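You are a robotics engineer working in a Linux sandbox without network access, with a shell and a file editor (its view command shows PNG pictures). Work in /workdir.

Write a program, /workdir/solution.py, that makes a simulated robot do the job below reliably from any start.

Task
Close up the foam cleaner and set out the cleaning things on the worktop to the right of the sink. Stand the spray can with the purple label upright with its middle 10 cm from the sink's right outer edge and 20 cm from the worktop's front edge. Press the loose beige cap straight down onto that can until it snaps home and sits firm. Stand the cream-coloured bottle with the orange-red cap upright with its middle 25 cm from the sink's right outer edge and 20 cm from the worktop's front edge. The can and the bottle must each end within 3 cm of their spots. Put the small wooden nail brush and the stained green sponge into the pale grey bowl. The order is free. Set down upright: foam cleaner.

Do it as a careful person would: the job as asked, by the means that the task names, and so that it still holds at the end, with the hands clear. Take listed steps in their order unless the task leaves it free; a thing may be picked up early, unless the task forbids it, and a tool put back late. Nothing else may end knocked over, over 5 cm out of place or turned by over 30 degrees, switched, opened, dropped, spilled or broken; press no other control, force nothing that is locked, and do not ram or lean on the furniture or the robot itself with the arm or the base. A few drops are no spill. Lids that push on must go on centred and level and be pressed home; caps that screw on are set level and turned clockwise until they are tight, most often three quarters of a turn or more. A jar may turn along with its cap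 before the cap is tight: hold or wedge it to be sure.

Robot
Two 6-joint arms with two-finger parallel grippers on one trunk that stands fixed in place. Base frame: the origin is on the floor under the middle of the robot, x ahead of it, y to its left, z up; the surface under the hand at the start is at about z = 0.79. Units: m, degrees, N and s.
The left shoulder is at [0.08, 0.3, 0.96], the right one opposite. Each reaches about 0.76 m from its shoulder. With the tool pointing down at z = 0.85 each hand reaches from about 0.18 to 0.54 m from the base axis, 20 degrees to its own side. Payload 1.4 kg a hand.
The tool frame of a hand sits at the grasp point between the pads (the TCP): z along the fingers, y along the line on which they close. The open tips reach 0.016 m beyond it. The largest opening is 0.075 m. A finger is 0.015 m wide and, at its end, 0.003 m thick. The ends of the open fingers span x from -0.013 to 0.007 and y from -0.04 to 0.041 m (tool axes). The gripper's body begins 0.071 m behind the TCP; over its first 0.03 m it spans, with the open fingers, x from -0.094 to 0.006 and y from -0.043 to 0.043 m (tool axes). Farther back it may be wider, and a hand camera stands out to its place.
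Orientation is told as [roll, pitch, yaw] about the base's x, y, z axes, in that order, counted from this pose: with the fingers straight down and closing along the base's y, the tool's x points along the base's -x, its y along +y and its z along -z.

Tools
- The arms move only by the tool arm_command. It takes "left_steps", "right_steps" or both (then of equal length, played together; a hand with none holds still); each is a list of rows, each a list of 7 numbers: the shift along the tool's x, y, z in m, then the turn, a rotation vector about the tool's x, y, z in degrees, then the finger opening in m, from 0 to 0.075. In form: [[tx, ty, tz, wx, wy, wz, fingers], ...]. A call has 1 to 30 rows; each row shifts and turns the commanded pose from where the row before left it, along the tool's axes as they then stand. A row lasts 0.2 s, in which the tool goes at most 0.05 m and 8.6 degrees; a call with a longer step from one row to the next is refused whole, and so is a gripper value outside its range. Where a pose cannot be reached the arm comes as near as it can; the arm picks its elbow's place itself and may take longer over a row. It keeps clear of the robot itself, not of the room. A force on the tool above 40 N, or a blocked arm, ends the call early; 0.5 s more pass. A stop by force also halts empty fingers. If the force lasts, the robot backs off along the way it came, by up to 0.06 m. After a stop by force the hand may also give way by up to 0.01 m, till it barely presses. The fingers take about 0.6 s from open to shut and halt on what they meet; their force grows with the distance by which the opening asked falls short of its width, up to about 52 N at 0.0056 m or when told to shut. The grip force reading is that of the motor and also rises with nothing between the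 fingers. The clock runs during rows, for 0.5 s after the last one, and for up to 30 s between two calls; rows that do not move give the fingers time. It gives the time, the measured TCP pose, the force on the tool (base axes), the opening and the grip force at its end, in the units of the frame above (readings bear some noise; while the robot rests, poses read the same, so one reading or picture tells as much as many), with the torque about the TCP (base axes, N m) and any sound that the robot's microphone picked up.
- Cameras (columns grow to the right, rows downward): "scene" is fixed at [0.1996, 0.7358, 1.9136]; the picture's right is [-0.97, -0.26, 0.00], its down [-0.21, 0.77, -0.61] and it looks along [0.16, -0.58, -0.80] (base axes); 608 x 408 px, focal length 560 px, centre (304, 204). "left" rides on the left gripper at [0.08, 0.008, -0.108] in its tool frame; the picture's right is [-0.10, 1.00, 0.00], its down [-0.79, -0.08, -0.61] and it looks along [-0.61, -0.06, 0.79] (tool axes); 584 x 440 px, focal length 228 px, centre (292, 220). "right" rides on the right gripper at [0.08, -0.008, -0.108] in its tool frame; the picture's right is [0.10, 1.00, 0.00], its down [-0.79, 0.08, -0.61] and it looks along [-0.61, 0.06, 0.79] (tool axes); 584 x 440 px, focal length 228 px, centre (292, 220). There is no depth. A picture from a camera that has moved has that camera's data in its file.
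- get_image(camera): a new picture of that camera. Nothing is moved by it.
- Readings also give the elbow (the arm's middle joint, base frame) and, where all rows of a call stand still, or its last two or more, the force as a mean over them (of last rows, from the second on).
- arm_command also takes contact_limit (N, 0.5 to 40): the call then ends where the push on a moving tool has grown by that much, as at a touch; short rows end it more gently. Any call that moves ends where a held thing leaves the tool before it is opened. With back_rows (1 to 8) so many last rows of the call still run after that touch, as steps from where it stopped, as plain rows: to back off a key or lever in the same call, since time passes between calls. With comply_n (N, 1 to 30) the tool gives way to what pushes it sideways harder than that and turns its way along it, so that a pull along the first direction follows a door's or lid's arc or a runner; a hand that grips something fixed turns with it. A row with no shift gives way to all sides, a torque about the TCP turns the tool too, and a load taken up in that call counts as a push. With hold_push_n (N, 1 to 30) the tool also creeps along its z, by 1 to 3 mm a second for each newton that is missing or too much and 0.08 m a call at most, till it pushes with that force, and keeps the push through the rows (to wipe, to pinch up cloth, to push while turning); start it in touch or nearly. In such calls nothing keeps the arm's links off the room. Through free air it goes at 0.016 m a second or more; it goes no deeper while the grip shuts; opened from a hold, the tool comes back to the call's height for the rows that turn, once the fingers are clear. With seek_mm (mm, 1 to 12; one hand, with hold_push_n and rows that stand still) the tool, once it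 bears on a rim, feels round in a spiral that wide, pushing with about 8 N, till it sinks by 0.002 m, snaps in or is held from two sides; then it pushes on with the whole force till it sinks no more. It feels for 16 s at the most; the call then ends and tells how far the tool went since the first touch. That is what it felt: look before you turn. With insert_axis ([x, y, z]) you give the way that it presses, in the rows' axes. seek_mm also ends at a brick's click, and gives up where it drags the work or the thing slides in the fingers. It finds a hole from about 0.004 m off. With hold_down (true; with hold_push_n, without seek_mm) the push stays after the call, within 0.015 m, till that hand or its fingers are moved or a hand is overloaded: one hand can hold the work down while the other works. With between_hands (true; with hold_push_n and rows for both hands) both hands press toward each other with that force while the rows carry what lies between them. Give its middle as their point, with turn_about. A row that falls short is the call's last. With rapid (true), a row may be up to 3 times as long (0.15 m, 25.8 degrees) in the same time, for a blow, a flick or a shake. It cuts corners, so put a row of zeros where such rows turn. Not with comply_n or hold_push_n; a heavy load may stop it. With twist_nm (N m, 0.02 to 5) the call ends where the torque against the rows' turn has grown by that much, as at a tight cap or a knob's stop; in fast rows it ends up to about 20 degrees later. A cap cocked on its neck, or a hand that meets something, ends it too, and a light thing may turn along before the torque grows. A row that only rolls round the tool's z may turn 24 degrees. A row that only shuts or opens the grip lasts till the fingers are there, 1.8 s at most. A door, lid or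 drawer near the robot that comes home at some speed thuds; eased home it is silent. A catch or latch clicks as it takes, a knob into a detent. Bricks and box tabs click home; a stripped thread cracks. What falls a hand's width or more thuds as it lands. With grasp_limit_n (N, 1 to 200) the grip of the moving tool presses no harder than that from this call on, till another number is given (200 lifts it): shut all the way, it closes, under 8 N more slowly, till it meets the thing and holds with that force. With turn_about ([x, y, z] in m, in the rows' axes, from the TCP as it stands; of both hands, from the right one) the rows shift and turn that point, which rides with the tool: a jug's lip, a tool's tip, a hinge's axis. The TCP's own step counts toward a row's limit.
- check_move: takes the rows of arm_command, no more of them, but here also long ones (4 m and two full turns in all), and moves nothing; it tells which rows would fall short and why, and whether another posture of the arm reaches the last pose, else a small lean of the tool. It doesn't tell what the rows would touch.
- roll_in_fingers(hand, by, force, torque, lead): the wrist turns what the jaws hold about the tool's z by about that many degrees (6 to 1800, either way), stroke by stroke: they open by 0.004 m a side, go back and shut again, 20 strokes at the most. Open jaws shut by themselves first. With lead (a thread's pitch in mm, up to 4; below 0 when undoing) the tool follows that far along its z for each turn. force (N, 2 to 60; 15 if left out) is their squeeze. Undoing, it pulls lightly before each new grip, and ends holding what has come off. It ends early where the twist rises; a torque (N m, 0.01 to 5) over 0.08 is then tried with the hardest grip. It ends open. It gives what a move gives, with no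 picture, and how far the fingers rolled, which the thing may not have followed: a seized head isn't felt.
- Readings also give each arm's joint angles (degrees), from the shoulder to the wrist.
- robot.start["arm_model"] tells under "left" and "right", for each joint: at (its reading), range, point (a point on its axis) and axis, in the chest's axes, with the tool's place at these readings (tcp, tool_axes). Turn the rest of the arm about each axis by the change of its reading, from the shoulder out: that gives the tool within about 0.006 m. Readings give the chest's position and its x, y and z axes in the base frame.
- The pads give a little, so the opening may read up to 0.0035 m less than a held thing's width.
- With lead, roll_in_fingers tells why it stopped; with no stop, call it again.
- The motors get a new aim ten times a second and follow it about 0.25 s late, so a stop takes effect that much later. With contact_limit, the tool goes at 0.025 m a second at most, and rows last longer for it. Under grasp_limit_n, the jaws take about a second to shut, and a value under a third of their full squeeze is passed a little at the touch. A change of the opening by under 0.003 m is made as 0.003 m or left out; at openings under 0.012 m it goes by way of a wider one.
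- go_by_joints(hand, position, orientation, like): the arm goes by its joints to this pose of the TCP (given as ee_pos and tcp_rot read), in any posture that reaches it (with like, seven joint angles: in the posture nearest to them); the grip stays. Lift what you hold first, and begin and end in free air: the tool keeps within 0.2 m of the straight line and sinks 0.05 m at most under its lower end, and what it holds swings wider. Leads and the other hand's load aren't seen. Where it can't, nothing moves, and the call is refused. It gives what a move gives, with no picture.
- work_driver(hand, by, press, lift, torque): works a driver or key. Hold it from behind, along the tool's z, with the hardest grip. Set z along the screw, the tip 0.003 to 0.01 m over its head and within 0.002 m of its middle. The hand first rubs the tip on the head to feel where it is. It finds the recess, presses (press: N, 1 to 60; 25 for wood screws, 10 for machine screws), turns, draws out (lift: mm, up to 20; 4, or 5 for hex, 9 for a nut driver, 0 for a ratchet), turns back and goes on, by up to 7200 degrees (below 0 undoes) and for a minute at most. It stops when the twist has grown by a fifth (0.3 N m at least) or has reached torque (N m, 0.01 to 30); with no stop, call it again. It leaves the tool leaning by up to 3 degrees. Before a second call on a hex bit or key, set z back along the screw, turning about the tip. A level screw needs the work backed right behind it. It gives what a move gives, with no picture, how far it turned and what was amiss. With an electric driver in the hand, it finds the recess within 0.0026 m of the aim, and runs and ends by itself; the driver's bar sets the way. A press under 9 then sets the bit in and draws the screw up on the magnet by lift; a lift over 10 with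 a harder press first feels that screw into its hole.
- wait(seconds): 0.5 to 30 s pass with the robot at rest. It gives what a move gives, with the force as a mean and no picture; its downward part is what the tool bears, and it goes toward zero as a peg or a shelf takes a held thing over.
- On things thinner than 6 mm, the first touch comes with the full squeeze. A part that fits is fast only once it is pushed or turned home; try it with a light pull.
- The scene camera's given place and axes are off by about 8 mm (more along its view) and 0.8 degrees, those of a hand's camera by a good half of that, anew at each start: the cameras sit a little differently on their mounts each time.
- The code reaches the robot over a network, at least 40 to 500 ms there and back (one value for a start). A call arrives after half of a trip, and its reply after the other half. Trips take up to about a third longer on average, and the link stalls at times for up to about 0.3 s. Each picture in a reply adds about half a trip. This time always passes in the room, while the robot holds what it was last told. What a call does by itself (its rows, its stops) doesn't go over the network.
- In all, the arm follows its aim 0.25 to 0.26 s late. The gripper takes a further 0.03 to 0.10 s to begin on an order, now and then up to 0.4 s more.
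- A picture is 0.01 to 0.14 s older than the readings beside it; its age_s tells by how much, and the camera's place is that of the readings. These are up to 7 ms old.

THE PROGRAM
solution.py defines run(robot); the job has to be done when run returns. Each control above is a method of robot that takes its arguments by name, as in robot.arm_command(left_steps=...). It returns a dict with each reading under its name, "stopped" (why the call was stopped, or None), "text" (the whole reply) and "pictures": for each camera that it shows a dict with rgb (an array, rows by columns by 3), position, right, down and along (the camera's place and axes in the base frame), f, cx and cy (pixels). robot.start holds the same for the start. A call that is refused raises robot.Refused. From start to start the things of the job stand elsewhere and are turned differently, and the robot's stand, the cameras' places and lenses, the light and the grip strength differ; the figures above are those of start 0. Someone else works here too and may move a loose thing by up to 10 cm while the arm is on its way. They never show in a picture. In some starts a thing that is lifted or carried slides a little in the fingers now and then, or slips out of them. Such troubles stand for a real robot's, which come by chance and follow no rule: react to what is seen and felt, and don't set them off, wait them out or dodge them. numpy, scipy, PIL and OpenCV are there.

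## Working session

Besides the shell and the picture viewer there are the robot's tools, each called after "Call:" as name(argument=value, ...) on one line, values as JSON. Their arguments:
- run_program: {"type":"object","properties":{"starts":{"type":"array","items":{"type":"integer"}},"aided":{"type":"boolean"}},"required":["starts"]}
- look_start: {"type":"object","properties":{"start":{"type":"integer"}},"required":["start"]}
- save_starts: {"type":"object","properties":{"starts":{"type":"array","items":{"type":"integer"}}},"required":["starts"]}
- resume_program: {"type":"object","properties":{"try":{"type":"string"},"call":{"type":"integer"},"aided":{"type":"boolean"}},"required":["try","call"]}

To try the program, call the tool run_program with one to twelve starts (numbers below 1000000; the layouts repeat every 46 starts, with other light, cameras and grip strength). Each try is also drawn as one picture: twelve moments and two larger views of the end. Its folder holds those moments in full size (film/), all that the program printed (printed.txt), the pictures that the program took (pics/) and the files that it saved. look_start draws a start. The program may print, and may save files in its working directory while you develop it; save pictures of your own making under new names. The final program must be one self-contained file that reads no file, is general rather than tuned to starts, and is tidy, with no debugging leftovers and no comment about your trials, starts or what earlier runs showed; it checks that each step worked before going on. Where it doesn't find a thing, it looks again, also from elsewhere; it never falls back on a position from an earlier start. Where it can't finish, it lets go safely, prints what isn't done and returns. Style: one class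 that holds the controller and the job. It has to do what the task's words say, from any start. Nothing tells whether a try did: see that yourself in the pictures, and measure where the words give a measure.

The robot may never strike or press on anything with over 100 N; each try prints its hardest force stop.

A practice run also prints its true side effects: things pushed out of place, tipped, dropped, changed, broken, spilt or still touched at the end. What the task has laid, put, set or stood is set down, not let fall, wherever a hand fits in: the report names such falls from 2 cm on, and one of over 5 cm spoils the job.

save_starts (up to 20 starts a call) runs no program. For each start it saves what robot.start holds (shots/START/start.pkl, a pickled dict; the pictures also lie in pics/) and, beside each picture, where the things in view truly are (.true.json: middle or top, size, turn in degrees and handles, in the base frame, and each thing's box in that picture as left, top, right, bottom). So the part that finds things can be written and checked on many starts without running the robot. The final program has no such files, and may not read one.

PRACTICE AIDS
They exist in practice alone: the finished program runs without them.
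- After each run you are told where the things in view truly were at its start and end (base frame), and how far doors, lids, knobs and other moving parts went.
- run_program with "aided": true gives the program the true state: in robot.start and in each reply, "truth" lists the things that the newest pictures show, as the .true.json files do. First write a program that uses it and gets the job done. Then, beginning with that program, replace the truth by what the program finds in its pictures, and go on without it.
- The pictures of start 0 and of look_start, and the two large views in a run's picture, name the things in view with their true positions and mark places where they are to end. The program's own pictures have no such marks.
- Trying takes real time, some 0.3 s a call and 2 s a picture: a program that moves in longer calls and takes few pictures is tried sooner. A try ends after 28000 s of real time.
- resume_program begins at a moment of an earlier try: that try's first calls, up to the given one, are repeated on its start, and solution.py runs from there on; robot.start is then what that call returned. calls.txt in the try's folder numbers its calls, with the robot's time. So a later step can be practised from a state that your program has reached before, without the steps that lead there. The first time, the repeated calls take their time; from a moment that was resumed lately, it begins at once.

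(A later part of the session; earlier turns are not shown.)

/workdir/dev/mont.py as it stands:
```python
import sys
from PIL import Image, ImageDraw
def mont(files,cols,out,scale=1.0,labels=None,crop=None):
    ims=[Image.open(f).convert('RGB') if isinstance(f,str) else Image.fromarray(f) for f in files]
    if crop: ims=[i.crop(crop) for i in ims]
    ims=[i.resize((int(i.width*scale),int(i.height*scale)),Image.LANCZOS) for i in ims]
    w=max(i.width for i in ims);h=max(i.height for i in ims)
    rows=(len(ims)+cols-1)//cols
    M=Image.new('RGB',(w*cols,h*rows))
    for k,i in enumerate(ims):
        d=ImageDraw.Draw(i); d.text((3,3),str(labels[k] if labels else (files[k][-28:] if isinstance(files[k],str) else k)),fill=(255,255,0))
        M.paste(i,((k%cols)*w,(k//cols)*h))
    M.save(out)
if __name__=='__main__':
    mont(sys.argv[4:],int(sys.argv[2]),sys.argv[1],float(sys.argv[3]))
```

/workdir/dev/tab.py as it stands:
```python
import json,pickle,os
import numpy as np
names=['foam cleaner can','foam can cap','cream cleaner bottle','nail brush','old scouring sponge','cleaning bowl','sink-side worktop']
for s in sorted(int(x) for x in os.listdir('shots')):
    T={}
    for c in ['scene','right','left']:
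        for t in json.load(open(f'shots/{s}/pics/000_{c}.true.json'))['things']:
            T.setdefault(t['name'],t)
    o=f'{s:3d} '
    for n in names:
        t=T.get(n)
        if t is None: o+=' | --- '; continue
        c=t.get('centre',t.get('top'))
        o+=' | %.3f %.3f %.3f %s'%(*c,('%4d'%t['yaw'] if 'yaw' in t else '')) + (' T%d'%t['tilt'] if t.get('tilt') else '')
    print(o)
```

View /tmp/m1.png

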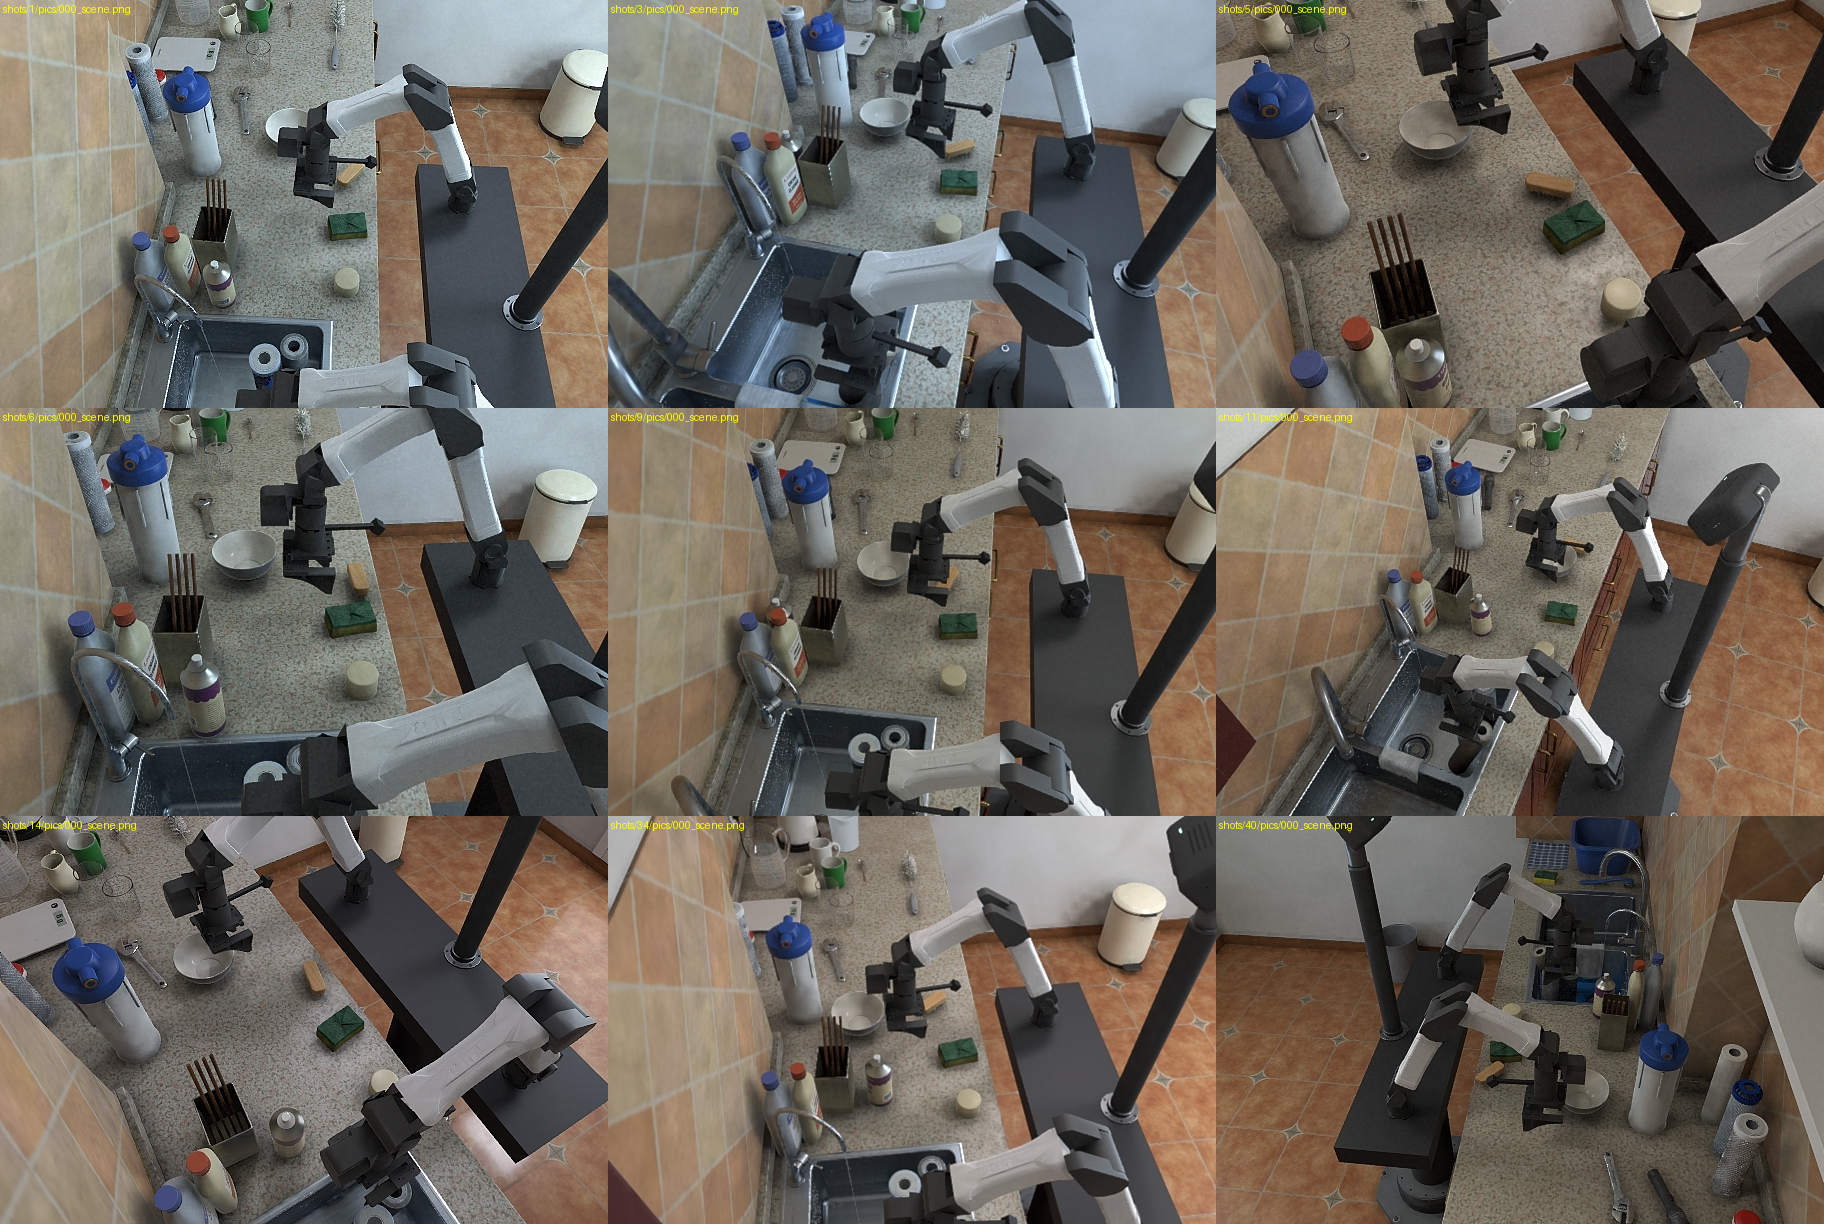

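```bash
cd /workdir; python3 - <<'E'
import pickle,os,json
import numpy as np
np.set_printoptions(precision=3,suppress=True,linewidth=200)
for s in sorted(int(x) for x in os.listdir('shots')):
    d=pickle.load(open(f'shots/{s}/start.pkl','rb'))
    p=d['pictures']['scene']; r=d['pictures']['right']
    print(s,p['position'],p['along'],p['f'],p['rgb'].shape,'|',r['f'],r['rgb'].shape,r['position'],d['right_ee_pos'],d['left_ee_pos'],d['chest position'])
E
python3 dev/mont.py /tmp/m1.png 4 0.8 $(for s in 2 4 7 8 10 12 13 15 16 17 18 19 20 21 22 23; do echo shots/$s/pics/000_scene.png; done)
```

```text
0 [0.2   0.736 1.914] [ 0.157 -0.585 -0.796] 560.5 (408, 608, 3) | 227.5 (440, 584, 3) [ 0.318 -0.31   0.992] [0.3972, -0.3019, 0.8845] [0.3991, 0.3001, 0.8844] [-0.0002, -0.0, 0.9599]
1 [0.399 0.598 2.045] [ 0.042 -0.595 -0.803] 560.5 (408, 608, 3) | 227.5 (440, 584, 3) [ 0.315 -0.31   0.992] [0.3959, -0.3021, 0.8844] [0.3997, 0.2998, 0.8849] [0.0001, -0.0001, 0.96]
2 [0.493 0.652 1.543] [-0.036 -0.816 -0.577] 560.5 (408, 608, 3) | 227.5 (440, 584, 3) [ 0.318 -0.309  0.992] [0.3976, -0.302, 0.8846] [0.3981, 0.2991, 0.8853] [0.0, 0.0, 0.96]
3 [0.281 0.565 1.601] [ 0.157 -0.661 -0.734] 428.1 (408, 608, 3) | 227.5 (440, 584, 3) [ 0.317 -0.309  0.992] [0.397, -0.3021, 0.8843] [0.3965, 0.3003, 0.8854] [0.0, 0.0001, 0.96]
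4 [0.712 0.573 1.52 ] [-0.275 -0.744 -0.609] 560.5 (408, 608, 3) | 227.5 (440, 584, 3) [ 0.316 -0.311  0.993] [0.3944, -0.3027, 0.8845] [0.398, 0.2997, 0.8854] [0.0, -0.0001, 0.9601]
5 [0.683 0.487 1.614] [-0.256 -0.589 -0.766] 560.5 (408, 608, 3) | 227.5 (440, 584, 3) [ 0.316 -0.31   0.992] [0.3973, -0.3026, 0.8848] [0.3937, 0.2999, 0.8898] [-0.0001, 0.0001, 0.9598]
6 [0.491 0.575 1.62 ] [-0.035 -0.728 -0.685] 560.5 (408, 608, 3) | 227.5 (440, 584, 3) [ 0.314 -0.309  0.994] [0.3935, -0.3027, 0.8848] [0.3986, 0.298, 0.8859] [0.0001, -0.0002, 0.96]
7 [0.473 0.555 1.596] [-0.011 -0.728 -0.686] 560.5 (408, 608, 3) | 227.5 (440, 584, 3) [ 0.315 -0.31   0.994] [0.3936, -0.3025, 0.8849] [0.3967, 0.3028, 0.8853] [0.0, 0.0, 0.9597]
8 [0.318 0.605 1.592] [ 0.12  -0.767 -0.631] 560.5 (408, 608, 3) | 227.5 (440, 584, 3) [ 0.317 -0.308  0.992] [0.3972, -0.3008, 0.8846] [0.3957, 0.3006, 0.8867] [0.0, 0.0001, 0.9599]
9 [0.348 0.66  1.972] [ 0.087 -0.618 -0.781] 560.5 (408, 608, 3) | 227.5 (440, 584, 3) [ 0.315 -0.308  0.994] [0.3934, -0.3001, 0.8847] [0.3986, 0.2993, 0.8856] [0.0001, -0.0001, 0.9598]
10 [0.699 0.421 1.676] [-0.257 -0.59  -0.765] 560.5 (408, 608, 3) | 227.5 (440, 584, 3) [ 0.32  -0.311  0.997] [0.4002, -0.3031, 0.8901] [0.3962, 0.3001, 0.8929] [0.0001, 0.0001, 0.96]
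11 [0.065 0.882 2.229] [ 0.228 -0.588 -0.776] 560.5 (408, 608, 3) | 227.5 (440, 584, 3) [ 0.318 -0.309  0.993] [0.3979, -0.303, 0.8852] [0.3982, 0.2998, 0.8862] [-0.0, -0.0002, 0.96]
12 [0.188 0.401 1.687] [ 0.253 -0.508 -0.824] 560.5 (408, 608, 3) | 227.5 (440, 584, 3) [ 0.316 -0.308  0.993] [0.3947, -0.2997, 0.8843] [0.3969, 0.3003, 0.885] [-0.0001, -0.0001, 0.9601]
13 [ 0.825 -0.439  1.71 ] [-0.373  0.333 -0.866] 429.5 (408, 608, 3) | 227.5 (440, 584, 3) [ 0.319 -0.309  0.992] [0.3976, -0.3023, 0.8848] [0.398, 0.303, 0.886] [-0.0, -0.0001, 0.9599]
14 [0.626 0.394 1.69 ] [-0.26  -0.446 -0.857] 447.1 (408, 608, 3) | 227.5 (440, 584, 3) [ 0.319 -0.31   0.992] [0.3978, -0.3007, 0.8846] [0.3947, 0.2993, 0.8852] [0.0001, 0.0001, 0.9601]
15 [0.359 0.487 1.711] [ 0.094 -0.628 -0.772] 560.5 (408, 608, 3) | 227.5 (440, 584, 3) [ 0.317 -0.31   0.992] [0.3976, -0.3006, 0.8847] [0.3973, 0.3006, 0.8855] [-0.0001, 0.0001, 0.9599]
16 [-0.006 -1.376  1.841] [ 0.277  0.8   -0.532] 560.5 (408, 608, 3) | 227.5 (440, 584, 3) [ 0.318 -0.307  0.992] [0.3978, -0.2999, 0.8846] [0.3962, 0.2974, 0.8854] [0.0001, -0.0, 0.9601]
17 [0.589 0.461 1.68 ] [-0.139 -0.685 -0.715] 560.5 (408, 608, 3) | 227.5 (440, 584, 3) [ 0.318 -0.307  0.992] [0.3975, -0.2971, 0.8845] [0.3968, 0.3002, 0.8849] [-0.0001, -0.0001, 0.96]
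18 [0.631 0.546 1.567] [-0.184 -0.714 -0.676] 560.5 (408, 608, 3) | 227.5 (440, 584, 3) [ 0.316 -0.307  0.992] [0.3972, -0.2998, 0.8842] [0.3975, 0.3024, 0.8844] [-0.0, -0.0001, 0.9601]
19 [0.494 0.586 1.551] [-0.035 -0.777 -0.629] 560.5 (408, 608, 3) | 227.5 (440, 584, 3) [ 0.316 -0.307  0.992] [0.3971, -0.299, 0.8843] [0.3987, 0.2998, 0.8857] [-0.0002, -0.0, 0.9602]
20 [0.294 0.522 1.641] [ 0.141 -0.56  -0.816] 514.9 (408, 608, 3) | 227.5 (440, 584, 3) [ 0.318 -0.308  0.992] [0.3972, -0.2997, 0.8844] [0.3964, 0.3015, 0.8847] [0.0001, -0.0001, 0.9599]
21 [0.412 0.487 1.669] [ 0.055 -0.644 -0.763] 560.5 (408, 608, 3) | 227.5 (440, 584, 3) [ 0.316 -0.31   0.992] [0.3968, -0.3027, 0.8845] [0.3979, 0.2997, 0.8857] [0.0, -0.0, 0.9601]
22 [0.291 0.564 1.613] [ 0.152 -0.595 -0.789] 544.7 (408, 608, 3) | 227.5 (440, 584, 3) [ 0.318 -0.306  0.992] [0.3976, -0.2996, 0.8843] [0.3968, 0.3026, 0.885] [-0.0001, 0.0001, 0.9601]
23 [0.146 0.389 1.676] [ 0.294 -0.485 -0.824] 560.5 (408, 608, 3) | 227.5 (440, 584, 3) [ 0.317 -0.311  0.993] [0.3964, -0.3026, 0.8845] [0.3981, 0.2995, 0.8859] [0.0, -0.0, 0.9599]
24 [0.357 0.943 2.301] [ 0.053 -0.658 -0.751] 560.5 (408, 608, 3) | 227.5 (440, 584, 3) [ 0.319 -0.31   0.992] [0.3977, -0.3027, 0.8845] [0.3993, 0.3018, 0.8857] [0.0, 0.0, 0.96]
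25 [0.621 0.473 1.634] [-0.19  -0.594 -0.782] 552.3 (408, 608, 3) | 227.5 (440, 584, 3) [ 0.318 -0.309  0.993] [0.397, -0.3029, 0.8849] [0.396, 0.3034, 0.8863] [0.0001, 0.0, 0.96]
26 [0.411 0.441 1.695] [ 0.054 -0.665 -0.745] 560.5 (408, 608, 3) | 227.5 (440, 584, 3) [ 0.318 -0.306  0.992] [0.3966, -0.2982, 0.8843] [0.3987, 0.301, 0.8844] [-0.0, 0.0001, 0.9599]
27 [0.449 0.485 1.662] [ 0.015 -0.597 -0.802] 560.5 (408, 608, 3) | 227.5 (440, 584, 3) [ 0.318 -0.307  0.992] [0.3982, -0.3001, 0.8844] [0.3984, 0.3003, 0.8854] [0.0001, 0.0001, 0.9599]
28 [0.585 0.394 1.727] [-0.141 -0.643 -0.753] 560.5 (408, 608, 3) | 227.5 (440, 584, 3) [ 0.316 -0.308  0.993] [0.3965, -0.301, 0.8843] [0.399, 0.2995, 0.8848] [0.0001, -0.0001, 0.96]
29 [ 0.155 -1.139  1.682] [ 0.166  0.797 -0.581] 560.5 (408, 608, 3) | 227.5 (440, 584, 3) [ 0.316 -0.31   0.993] [0.3965, -0.3026, 0.8847] [0.3965, 0.2996, 0.8858] [0.0001, 0.0, 0.9601]
30 [0.215 0.493 1.648] [ 0.182 -0.564 -0.805] 488.1 (408, 608, 3) | 227.5 (440, 584, 3) [ 0.319 -0.31   0.992] [0.3986, -0.3025, 0.8848] [0.395, 0.2977, 0.8848] [-0.0001, 0.0, 0.96]
31 [ 0.776 -0.526  1.702] [-0.297  0.407 -0.864] 398.6 (408, 608, 3) | 227.5 (440, 584, 3) [ 0.315 -0.31   0.993] [0.3945, -0.3026, 0.8848] [0.3969, 0.2998, 0.8855] [-0.0, 0.0, 0.96]
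32 [0.673 0.592 2.045] [-0.213 -0.594 -0.776] 560.5 (408, 608, 3) | 227.5 (440, 584, 3) [ 0.318 -0.309  0.992] [0.3994, -0.3011, 0.8848] [0.3995, 0.3007, 0.8862] [-0.0001, 0.0001, 0.9601]
33 [0.379 0.462 1.671] [ 0.09  -0.589 -0.803] 508.7 (408, 608, 3) | 227.5 (440, 584, 3) [ 0.314 -0.309  0.994] [0.3933, -0.3008, 0.8845] [0.3971, 0.3027, 0.8848] [0.0, 0.0, 0.9598]
34 [0.492 0.692 1.98 ] [-0.07  -0.667 -0.741] 560.5 (408, 608, 3) | 227.5 (440, 584, 3) [ 0.318 -0.308  0.991] [0.3967, -0.2978, 0.8846] [0.3932, 0.2974, 0.8898] [0.0001, -0.0001, 0.9599]
35 [0.601 0.61  1.517] [-0.205 -0.752 -0.627] 560.5 (408, 608, 3) | 227.5 (440, 584, 3) [ 0.318 -0.311  0.992] [0.3969, -0.3028, 0.8845] [0.3971, 0.298, 0.8857] [-0.0, -0.0002, 0.9599]
36 [0.637 0.439 1.687] [-0.196 -0.679 -0.708] 560.5 (408, 608, 3) | 227.5 (440, 584, 3) [ 0.318 -0.31   0.992] [0.3964, -0.3018, 0.8842] [0.398, 0.3001, 0.8854] [-0.0, -0.0, 0.9601]
37 [0.719 0.628 1.971] [-0.216 -0.606 -0.765] 560.5 (408, 608, 3) | 227.5 (440, 584, 3) [ 0.317 -0.31   0.992] [0.3979, -0.3014, 0.8846] [0.3981, 0.2998, 0.8859] [0.0, -0.0, 0.9598]
38 [0.208 0.552 1.621] [ 0.209 -0.614 -0.761] 500.7 (408, 608, 3) | 227.5 (440, 584, 3) [ 0.318 -0.309  0.992] [0.3975, -0.3009, 0.8845] [0.3968, 0.3, 0.8854] [0.0002, 0.0001, 0.96]
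39 [0.401 0.639 1.545] [ 0.044 -0.82  -0.571] 560.5 (408, 608, 3) | 227.5 (440, 584, 3) [ 0.319 -0.308  0.992] [0.3973, -0.3004, 0.8847] [0.3975, 0.3002, 0.8857] [0.0, 0.0, 0.9602]
40 [ 0.476 -1.212  2.028] [-0.079  0.748 -0.659] 560.5 (408, 608, 3) | 227.5 (440, 584, 3) [ 0.317 -0.309  0.992] [0.3972, -0.3026, 0.8847] [0.3992, 0.3008, 0.8848] [0.0001, 0.0, 0.96]
41 [0.581 0.495 1.625] [-0.133 -0.608 -0.783] 560.5 (408, 608, 3) | 227.5 (440, 584, 3) [ 0.318 -0.306  0.992] [0.3977, -0.2998, 0.8844] [0.3976, 0.2991, 0.886] [-0.0, 0.0, 0.9599]
42 [0.531 0.518 1.609] [-0.076 -0.758 -0.647] 560.5 (408, 608, 3) | 227.5 (440, 584, 3) [ 0.315 -0.309  0.993] [0.3941, -0.3016, 0.8843] [0.3989, 0.2973, 0.8848] [-0.0002, -0.0001, 0.9598]
43 [0.627 0.413 1.697] [-0.188 -0.566 -0.802] 560.5 (408, 608, 3) | 227.5 (440, 584, 3) [ 0.318 -0.31   0.992] [0.3976, -0.3028, 0.8845] [0.3998, 0.2998, 0.8859] [-0.0, 0.0001, 0.9599]
44 [0.403 0.553 1.588] [ 0.056 -0.737 -0.674] 560.5 (408, 608, 3) | 227.5 (440, 584, 3) [ 0.318 -0.309  0.992] [0.3978, -0.3021, 0.885] [0.3979, 0.2977, 0.886] [-0.0, -0.0001, 0.9601]
45 [0.503 0.514 1.619] [-0.046 -0.733 -0.679] 546.5 (408, 608, 3) | 227.5 (440, 584, 3) [ 0.317 -0.307  0.992] [0.3972, -0.2995, 0.8845] [0.3978, 0.3006, 0.8859] [-0.0001, -0.0, 0.9599]
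46 [0.268 0.793 1.875] [ 0.117 -0.63  -0.768] 560.5 (408, 608, 3) | 227.5 (440, 584, 3) [ 0.317 -0.309  0.992] [0.3974, -0.3026, 0.8844] [0.3995, 0.2993, 0.8857] [0.0003, -0.0, 0.9599]
47 [0.635 0.6   2.03 ] [-0.145 -0.604 -0.784] 560.5 (408, 608, 3) | 227.5 (440, 584, 3) [ 0.315 -0.31   0.992] [0.3958, -0.3023, 0.8845] [0.3993, 0.3029, 0.8849] [0.0001, -0.0, 0.96]
48 [0.472 0.658 1.544] [-0.015 -0.819 -0.574] 560.5 (408, 608, 3) | 227.5 (440, 584, 3) [ 0.317 -0.309  0.992] [0.3974, -0.302, 0.8847] [0.3979, 0.3031, 0.8854] [0.0, 0.0001, 0.9599]
49 [ 0.029 -0.74   1.536] [ 0.506  0.594 -0.626] 505.1 (408, 608, 3) | 227.5 (440, 584, 3) [ 0.318 -0.309  0.992] [0.3968, -0.302, 0.8846] [0.3966, 0.302, 0.885] [0.0001, -0.0002, 0.96]
92 [0.643 0.59  1.561] [-0.186 -0.741 -0.645] 560.5 (408, 608, 3) | 227.5 (440, 584, 3) [ 0.318 -0.311  0.992] [0.3972, -0.3027, 0.8845] [0.3997, 0.2994, 0.8857] [-0.0, -0.0, 0.9601]
138 [0.59  0.522 1.646] [-0.13  -0.656 -0.743] 560.5 (408, 608, 3) | 227.5 (440, 584, 3) [ 0.317 -0.308  0.992] [0.397, -0.3019, 0.8845] [0.3989, 0.3002, 0.8845] [0.0001, -0.0001, 0.9602]
```

View /tmp/m1.png

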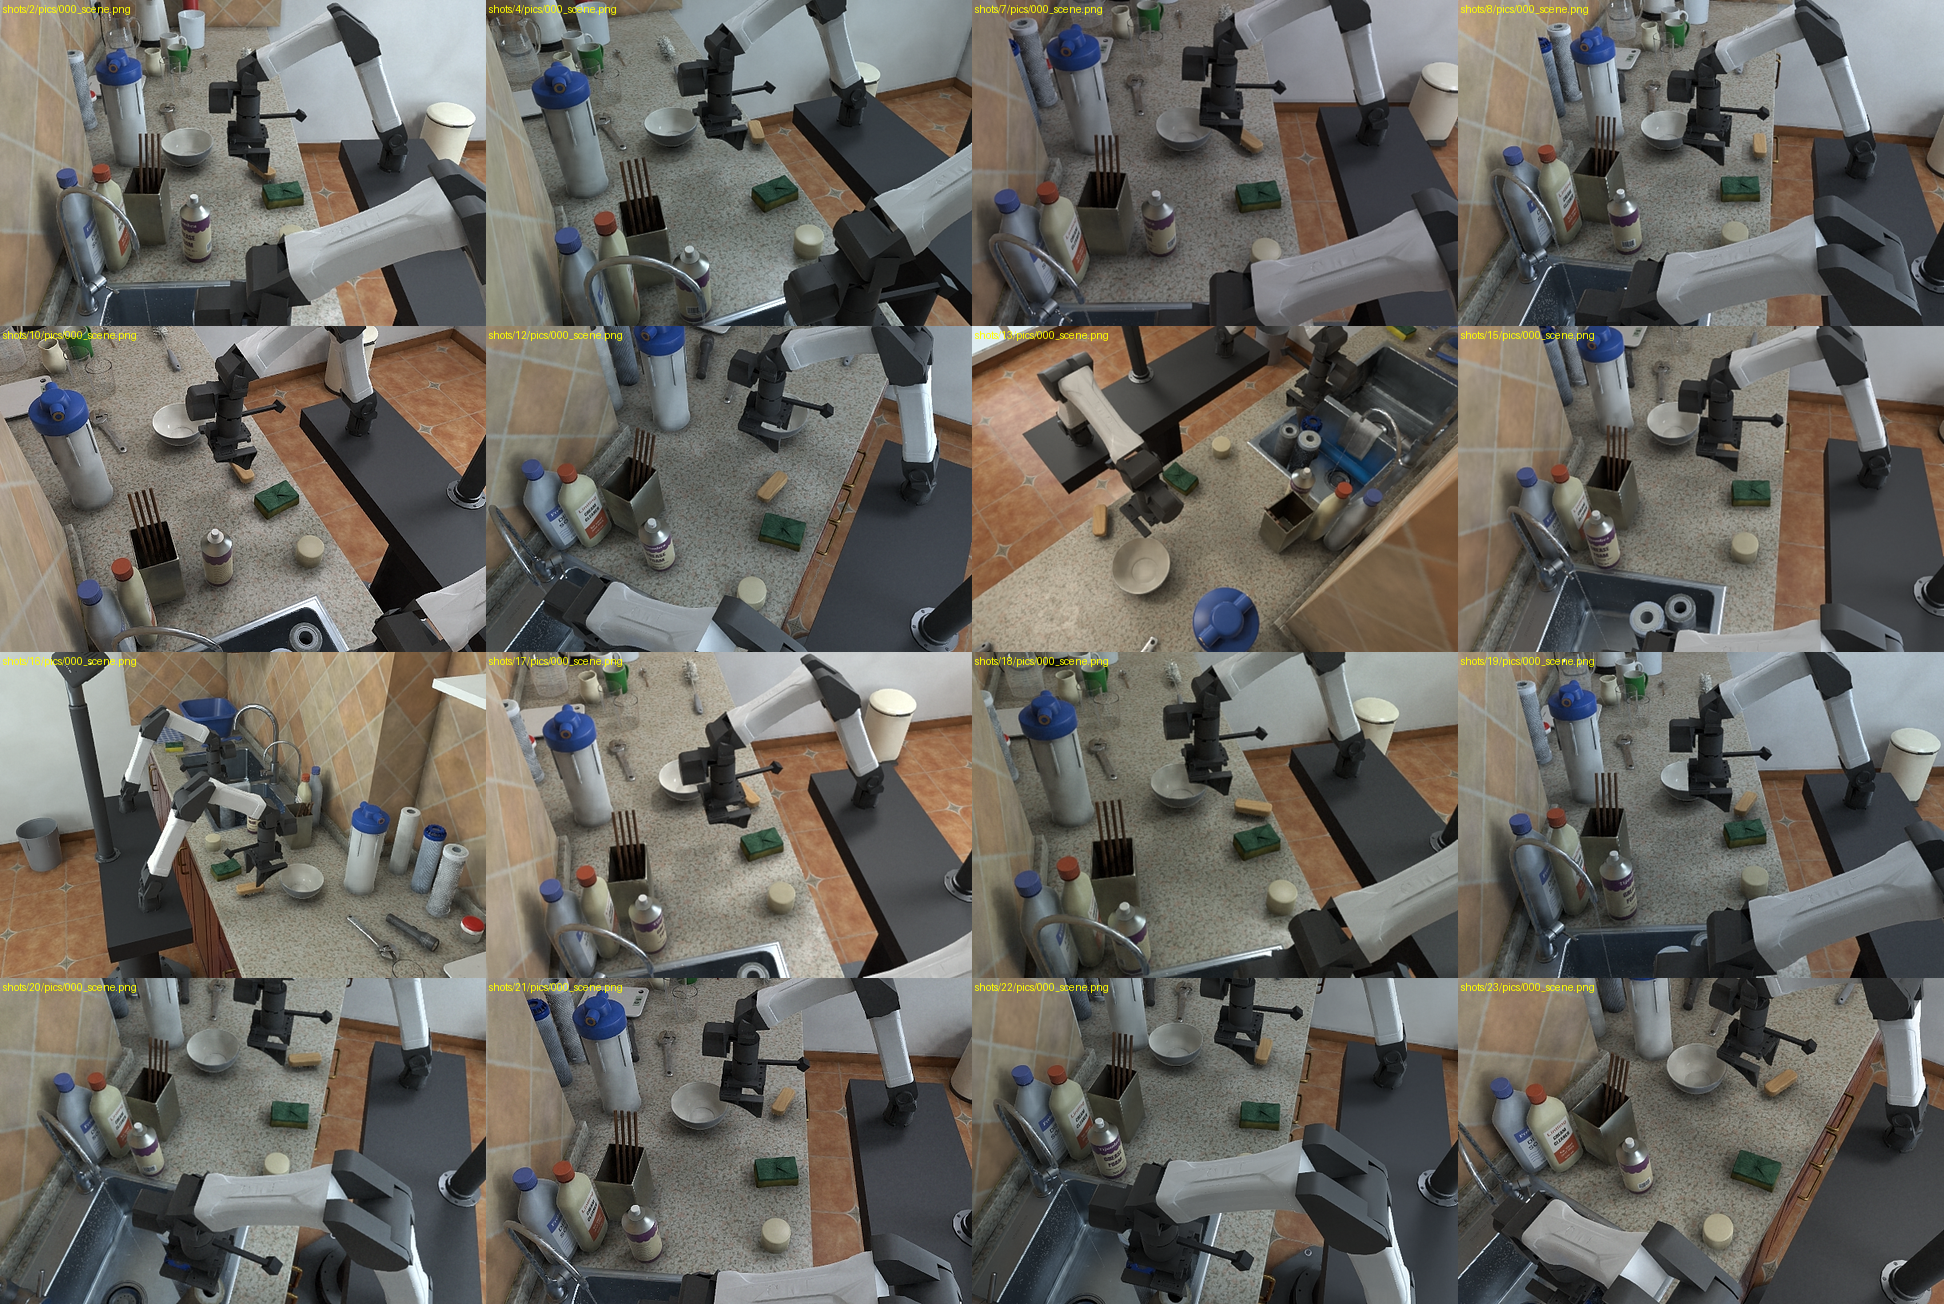

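```bash
cd /workdir
python3 - <<'E'
import pickle,numpy as np
np.set_printoptions(precision=4,suppress=True,linewidth=200)
for s in [0,1,2,3,5,10,34]:
    d=pickle.load(open(f'shots/{s}/start.pkl','rb'))
    for h in ['left','right']:
        m=d['arm_model'][h]
        P=np.array(m['point']);A=np.array(m['axis']);R=np.array(m['tool_axes']).T;t=np.array(m['tcp'])
        # J5/J6 intersection
        a=np.linalg.lstsq(np.c_[A[5],-A[6]],P[6]-P[5],rcond=None)[0]
        W=P[5]+a[0]*A[5]
        L1=P[3]-P[1];L2=P[4]-P[3]
        q=m['at']
        print(s,h,q,'L1 %.4f a %.2f'%(np.linalg.norm(L1),np.degrees(np.arctan2(np.hypot(L1[0],L1[1]),L1[2]))-q[1]),'L2 %.4f a %.2f'%(np.linalg.norm(L2),np.degrees(np.arctan2(np.hypot(L2[0],L2[1]),L2[2]))-q[1]-q[3]),'W-P4',R.T@(W-P[4]),'tcp-W',R.T@(t-W), 'cam',R.T@(d['pictures'][h]['position']-np.array(d[h+'_ee_pos'])), R.T@d['pictures'][h]['along'])
E
```

```text
0 left [0.21, 26.79, 0.0, 93.21, 59.52, 90.39, -0.27] L1 0.2640 a -0.00 L2 0.2523 a -13.75 W-P4 [ 0.     -0.0006  0.0739] tcp-W [0.0441 0.0001 0.1663] cam [ 0.0797  0.0071 -0.1074] [-0.6082 -0.0612  0.7913]
0 right [-0.24, 26.72, 0.0, 93.37, 59.82, 90.09, -0.26] L1 0.2640 a 0.00 L2 0.2523 a -13.77 W-P4 [0.0001 0.0001 0.074 ] tcp-W [0.044  0.     0.1664] cam [ 0.079  -0.0085 -0.1077] [-0.6083  0.0582  0.7915]
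1 left [-0.11, 26.73, 0.0, 93.16, 59.48, 89.62, -0.21] L1 0.2640 a 0.01 L2 0.2522 a -13.75 W-P4 [0.0001 0.0005 0.074 ] tcp-W [0.0439 0.     0.1663] cam [ 0.0804  0.0082 -0.1073] [-0.609  -0.0599  0.7908]
1 right [-0.25, 26.74, 0.0, 93.43, 60.03, 90.17, -0.34] L1 0.2640 a -0.00 L2 0.2522 a -13.77 W-P4 [-0.0001  0.0003  0.0741] tcp-W [ 0.0441 -0.      0.1663] cam [ 0.0809 -0.0077 -0.1077] [-0.6092  0.0593  0.7908]
2 left [0.12, 26.69, 0.0, 93.21, 59.85, 89.85, -0.26] L1 0.2640 a 0.00 L2 0.2522 a -13.76 W-P4 [0.0001 0.0002 0.0741] tcp-W [0.044  0.0001 0.1662] cam [ 0.0796  0.0077 -0.1075] [-0.6092 -0.0597  0.7908]
2 right [-0.12, 26.69, 0.0, 93.38, 59.72, 90.39, -0.24] L1 0.2640 a 0.00 L2 0.2523 a -13.75 W-P4 [-0.      0.0005  0.0739] tcp-W [0.0441 0.0001 0.1663] cam [ 0.079  -0.008  -0.1078] [-0.6093  0.0598  0.7908]
3 left [-0.2, 26.66, 0.0, 93.3, 60.12, 89.59, -0.28] L1 0.2639 a -0.01 L2 0.2523 a -13.78 W-P4 [0.0001 0.0006 0.0739] tcp-W [ 0.0439 -0.      0.1663] cam [ 0.0797  0.0085 -0.1072] [-0.6094 -0.06    0.7905]
3 right [-0.33, 26.71, 0.0, 93.41, 59.83, 89.93, -0.32] L1 0.2639 a -0.01 L2 0.2523 a -13.78 W-P4 [-0.     -0.0002  0.074 ] tcp-W [ 0.044  -0.      0.1662] cam [ 0.0804 -0.0064 -0.1079] [-0.6093  0.0593  0.7907]
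5 left [0.28, 26.58, 0.0, 92.49, 61.82, 90.42, -0.32] L1 0.2640 a -0.00 L2 0.2523 a -13.76 W-P4 [-0.     -0.0005  0.074 ] tcp-W [0.044  0.     0.1663] cam [ 0.0803  0.0082 -0.1073] [-0.6101 -0.0616  0.7899]
5 right [-0.24, 26.72, 0.0, 93.32, 59.82, 90.34, -0.31] L1 0.2640 a 0.00 L2 0.2522 a -13.76 W-P4 [-0.      0.0005  0.074 ] tcp-W [ 0.044  -0.      0.1663] cam [ 0.081  -0.0076 -0.1078] [-0.6103  0.0576  0.7902]
10 left [-0.2, 26.22, 0.0, 92.19, 61.69, 89.6, -0.23] L1 0.2640 a -0.00 L2 0.2523 a -13.78 W-P4 [0.     0.0005 0.074 ] tcp-W [ 0.044  -0.      0.1663] cam [ 0.0797  0.0074 -0.1071] [-0.6105 -0.0591  0.7898]
10 right [-0.32, 26.54, 0.0, 92.23, 60.55, 90.33, -0.27] L1 0.2640 a 0.01 L2 0.2522 a -13.76 W-P4 [0.     0.0005 0.0741] tcp-W [ 0.044  -0.0001  0.1663] cam [ 0.0786 -0.0085 -0.1077] [-0.6105  0.0602  0.7897]
34 left [0.28, 26.47, 0.0, 92.68, 61.7, 89.58, -0.28] L1 0.2640 a 0.01 L2 0.2522 a -13.77 W-P4 [0.0001 0.0006 0.074 ] tcp-W [ 0.044  -0.      0.1663] cam [ 0.08    0.0073 -0.1075] [-0.6091 -0.0606  0.7908]
34 right [0.18, 26.7, 0.0, 93.4, 59.91, 89.54, -0.26] L1 0.2639 a 0.00 L2 0.2523 a -13.76 W-P4 [ 0.0001 -0.0006  0.074 ] tcp-W [0.0439 0.     0.1662] cam [ 0.0789 -0.0089 -0.1067] [-0.6093  0.0586  0.7909]
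```

```bash
cd /workdir; python3 dev/mont.py /tmp/m1.png 3 1 shots/0/pics/000_right.png shots/0/pics/000_left.png shots/3/pics/000_right.png shots/14/pics/000_left.png shots/49/pics/000_scene.png shots/31/pics/000_scene.png
```

```text
(no output)
```

View /tmp/m1.png

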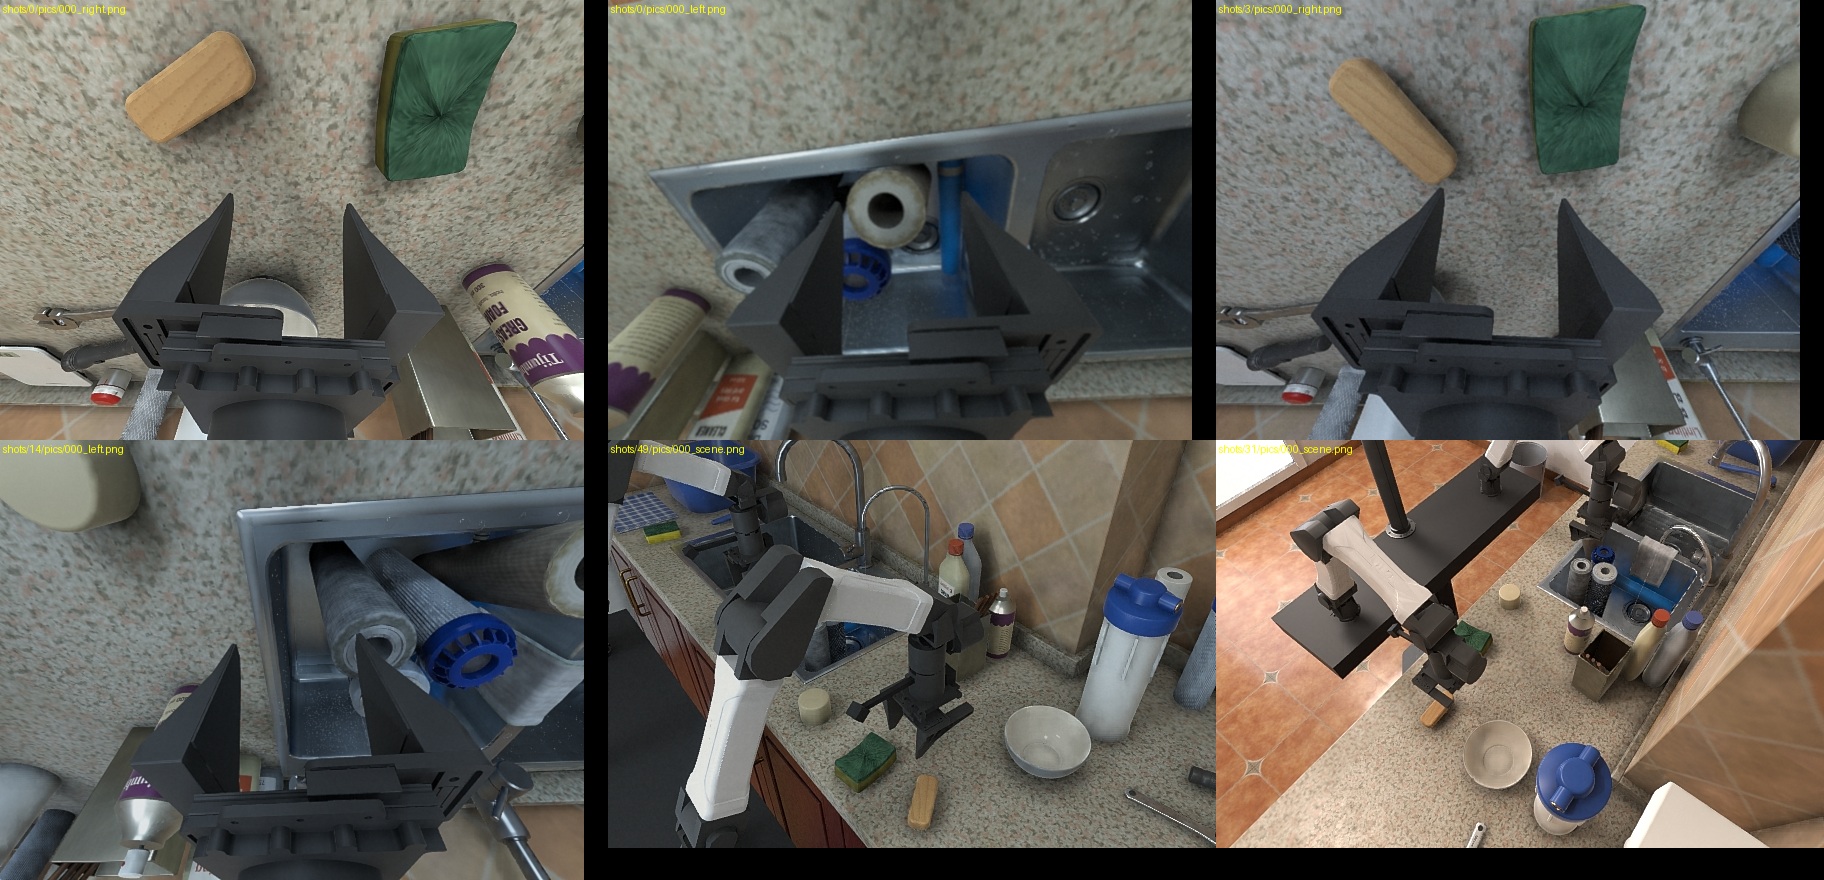

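```bash
cd /workdir; cat > dev/kin.py <<'E'
import numpy as np
from scipy.spatial.transform import Rotation as Rot
R0=np.diag([-1.,1.,-1.])
SIDE={'left':1.,'right':-1.}
L1,L2,L3,TOOL=0.264,0.25225,0.074,np.array([0.044,0,0.1663])
BEND=13.76
LIM=np.array([[-148,148],[-88,118],[2,175],[-88,88],[-88,88],[-118,118]],float)
def rx(a): return Rot.from_rotvec([np.radians(a),0,0]).as_matrix()
def ry(a): return Rot.from_rotvec([0,np.radians(a),0]).as_matrix()
def rz(a): return Rot.from_rotvec([0,0,np.radians(a)]).as_matrix()
def aim(heading,pitch,roll=0.):
    return rz(heading)@ry(pitch-90)@R0@rz(roll)
def from_rpy(r): return Rot.from_euler('xyz',r,degrees=True).as_matrix()@R0
def to_rpy(R): return Rot.from_matrix(R@R0).as_euler('xyz',degrees=True)
def unify(hand,j):
    s=-SIDE[hand]
    return np.array([s*j[0],j[1],j[3],j[4],s*(j[5]-90),s*j[6]])
def fk(hand,q,full=False):
    p=np.array([0.06,0.3*SIDE[hand],0.96]); R=rz(q[0]); pts=[p]
    p=p+R@[0.02,0,0]; pts.append(p)
    R=R@ry(q[1]); p=p+R@[0,0,L1]; pts.append(p)
    R=R@ry(q[2]); p=p+R@ry(-BEND)@[0,0,L2]; pts.append(p)
    R=R@ry(q[3]); p=p+R@[0,0,L3]; pts.append(p)
    R=R@rx(q[4])@rz(q[5]); p=p+R@TOOL; pts.append(p)
    return (p,R,pts) if full else (p,R)
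def ik(hand,p,R):
    w=p-R@TOOL-[0.06,0.3*SIDE[hand],0.96]
    q1=np.degrees(np.arctan2(w[1],w[0])); M=rz(-q1)@R
    z=M[:,2]
    q5=np.degrees(-np.arcsin(np.clip(z[1],-1,1))); s=np.degrees(np.arctan2(z[0],z[2]))%360
    if s>300: s-=360
    N=rx(-q5)@ry(-s)@M; q6=np.degrees(np.arctan2(N[1,0],N[0,0]))
    a=np.hypot(w[0],w[1])-0.02-L3*np.sin(np.radians(s)); b=w[2]-L3*np.cos(np.radians(s))
    d=np.hypot(a,b); c=(d*d-L1*L1-L2*L2)/(2*L1*L2)
    if abs(c)>1: return None,d
    e=np.arccos(c); q2=np.degrees(np.arctan2(a,b)-np.arctan2(L2*np.sin(e),L1+L2*np.cos(e)))
    q3=np.degrees(e)+BEND
    q=np.array([q1,q2,q3,s-q2-q3,q5,q6])
    if np.any(q<LIM[:,0]) or np.any(q>LIM[:,1]): return None,d
    return q,d
E
python3 - <<'E'
import sys; sys.path.insert(0,'dev')
from kin import *
import pickle
np.set_printoptions(precision=4,suppress=True,linewidth=200)
for s in [0,5,34]:
    d=pickle.load(open(f'shots/{s}/start.pkl','rb'))
    for h in ['left','right']:
        q=unify(h,d['arm_model'][h]['at']); p,R=fk(h,q)
        print(q,p-d[h+'_ee_pos'],to_rpy(R)-d[h+'_tcp_rot'],ik(h,p,R)[0]-q)
for h,p,hd,pt in [('right',(.4,-.3,1.0),0,70),('right',(.4,-.3,1.1),0,50),('right',(.35,-.15,1.1),25,55),('right',(.45,-.1,1.15),25,40),('right',(.5,-.2,1.15),10,30),('right',(.35,-.45,1.1),-25,55),('right',(.3,-.3,1.15),0,50),('right',(.25,-.3,1.1),0,60)]:
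    print(p,hd,pt,ik(h,np.array(p),aim(hd,pt)))
E
```

```text
[-0.21 26.79 93.21 59.52 -0.39  0.27] [ 0.0001 -0.      0.0001] [-0.0077  0.0218  0.02  ] [ 0.  0.  0. -0.  0.  0.]
[-0.24 26.72 93.37 59.82  0.09 -0.26] [-0.0001  0.      0.    ] [0.0096 0.0104 0.02  ] [-0.  0. -0.  0.  0. -0.]
[-0.28 26.58 92.49 61.82 -0.42  0.32] [ 0.     -0.0001  0.0001] [ 0.015  -0.0077 -0.    ] [ 0. -0.  0. -0.  0.  0.]
[-0.24 26.72 93.32 59.82  0.34 -0.31] [ 0.0001 -0.     -0.0001] [-0.0408 -0.0382 -0.03  ] [-0.  0. -0.  0.  0. -0.]
[-0.28 26.47 92.68 61.7   0.42  0.28] [ 0.0001 -0.     -0.    ] [-0.0241  0.0479  0.04  ] [ 0. -0.  0. -0. -0.  0.]
[ 0.18 26.7  93.4  59.91 -0.46 -0.26] [-0.0001 -0.     -0.    ] [-0.04    0.0079  0.04  ] [ 0. -0.  0. -0.  0.  0.]
(0.4, -0.3, 1.0) 0 70 (array([ 0.    ,  5.9953, 93.6042, 60.4005, -0.    ,  0.    ]), np.float64(0.39599297236880937))
(0.4, -0.3, 1.1) 0 50 (array([ 0.    , -7.8553, 90.5077, 57.3476, -0.    ,  0.    ]), np.float64(0.4047937587358207))
(0.35, -0.15, 1.1) 25 55 (array([27.8716, -5.8692, 86.4004, 64.5027,  1.6466,  2.3529]), np.float64(0.4160109391398726))
(0.45, -0.1, 1.15) 25 40 (array([27.7775,  8.54  , 67.553 , 53.9402,  2.1274,  1.7862]), np.float64(0.4604354062094636))
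(0.5, -0.2, 1.15) 10 30 (array([13.8427,  1.6604, 82.5452, 35.8503,  3.3272,  1.9235]), np.float64(0.42605428579792826))
(0.35, -0.45, 1.1) -25 55 (array([-27.8716,  -5.8692,  86.4004,  64.5027,  -1.6466,  -2.3529]), np.float64(0.4160109391398726))
(0.3, -0.3, 1.15) 0 50 (array([  0.    , -21.7925,  86.9942,  74.7983,  -0.    ,   0.    ]), np.float64(0.4144218647517666))
(0.25, -0.3, 1.1) 0 60 (array([  0.    , -27.9824,  98.8549,  79.1275,  -0.    ,   0.    ]), np.float64(0.38041356877594085))
```

```bash
cd /workdir; cat > dev/explore1.py <<'E'
import pickle,time
class Dev:
    def __init__(s,robot):
        s.r=robot; s.last=robot.start; s.log=[('start',None,robot.start)]
        s.cmd={h:(np.array(s.last[h+'_ee_pos']),from_rpy(s.last[h+'_tcp_rot'])) for h in SIDE}
        s.open={h:0.075 for h in SIDE}
    def rows(s,h,p,R,n):
        p0,Ra=s.cmd[h]; w=Rot.from_matrix(Ra.T@R).as_rotvec(); out=[]; Rc=Ra
        for k in range(n):
            out.append([*(Rc.T@((p-p0)/n)),*np.degrees(w/n),s.open[h]]); Rc=Rc@Rot.from_rotvec(w/n).as_matrix()
        s.cmd[h]=(p,R); return [[float(v) for v in r] for r in out]
    def move(s,goals,**kw):
        n=1
        for h,(p,R) in goals.items():
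            n=max(n,int(np.linalg.norm(p-s.cmd[h][0])/0.03)+1,int(np.degrees(Rot.from_matrix(s.cmd[h][1].T@R).magnitude())/6)+1)
        a={h+'_steps':s.rows(h,p,R,n) for h,(p,R) in goals.items()}
        t=time.time(); s.last=s.r.arm_command(**a,**kw)
        s.log.append(('move',dict(s.cmd),s.last))
        print('move',round(time.time()-t,2),s.last['clock'],s.last['stopped'],list(s.last.get('pictures',{})))
        for h in goals:
            print('  ',h,'err mm',np.round((np.array(s.last[h+'_ee_pos'])-s.cmd[h][0])*1000,1),'deg',np.round(np.degrees(Rot.from_matrix(from_rpy(s.last[h+'_tcp_rot'])@s.cmd[h][1].T).as_rotvec()),1),s.last[h+'_wrist_force'])
    def pic(s,c):
        t=time.time(); r=s.r.get_image(camera=c); s.log.append(('pic',c,r)); return r
def run(robot):
    d=Dev(robot)
    poses=[((.36,.3,1.0),0,72,0),((.36,.3,1.1),0,50,0),((.25,.3,1.1),0,58,0),((.33,.15,1.1),-28,55,0),((.33,.15,1.03),-28,65,25),((.42,.12,1.15),-25,38,0),((.42,.12,1.12),-5,25,0),((.45,.15,1.2),-35,35,-20),((.35,.45,1.1),25,55,0),((.35,.4,1.05),-10,50,0),((.36,.3,1.1),0,50,0)]
    for k,(p,hd,pt,rl) in enumerate(poses):
        g={}
        for h,sg in SIDE.items():
            P=np.array([p[0],p[1]*sg,p[2]]); R=aim(hd*sg,pt,rl*sg)
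            assert ik(h,P,R)[0] is not None,(k,h)
            g[h]=(P,R)
        d.move(g)
        if k==0: print(d.last['text']); print(d.last.keys())
        for c in ['left','right']+(['scene'] if k in(1,5,8) else []):
            if c not in d.last.get('pictures',{}): r=d.pic(c)
        if k==0: print(r['text']); print(r.keys())
    pickle.dump(d.log,open('log.pkl','wb'))
E
cat dev/kin.py dev/explore1.py > solution.py
```

```text
(no output)
```

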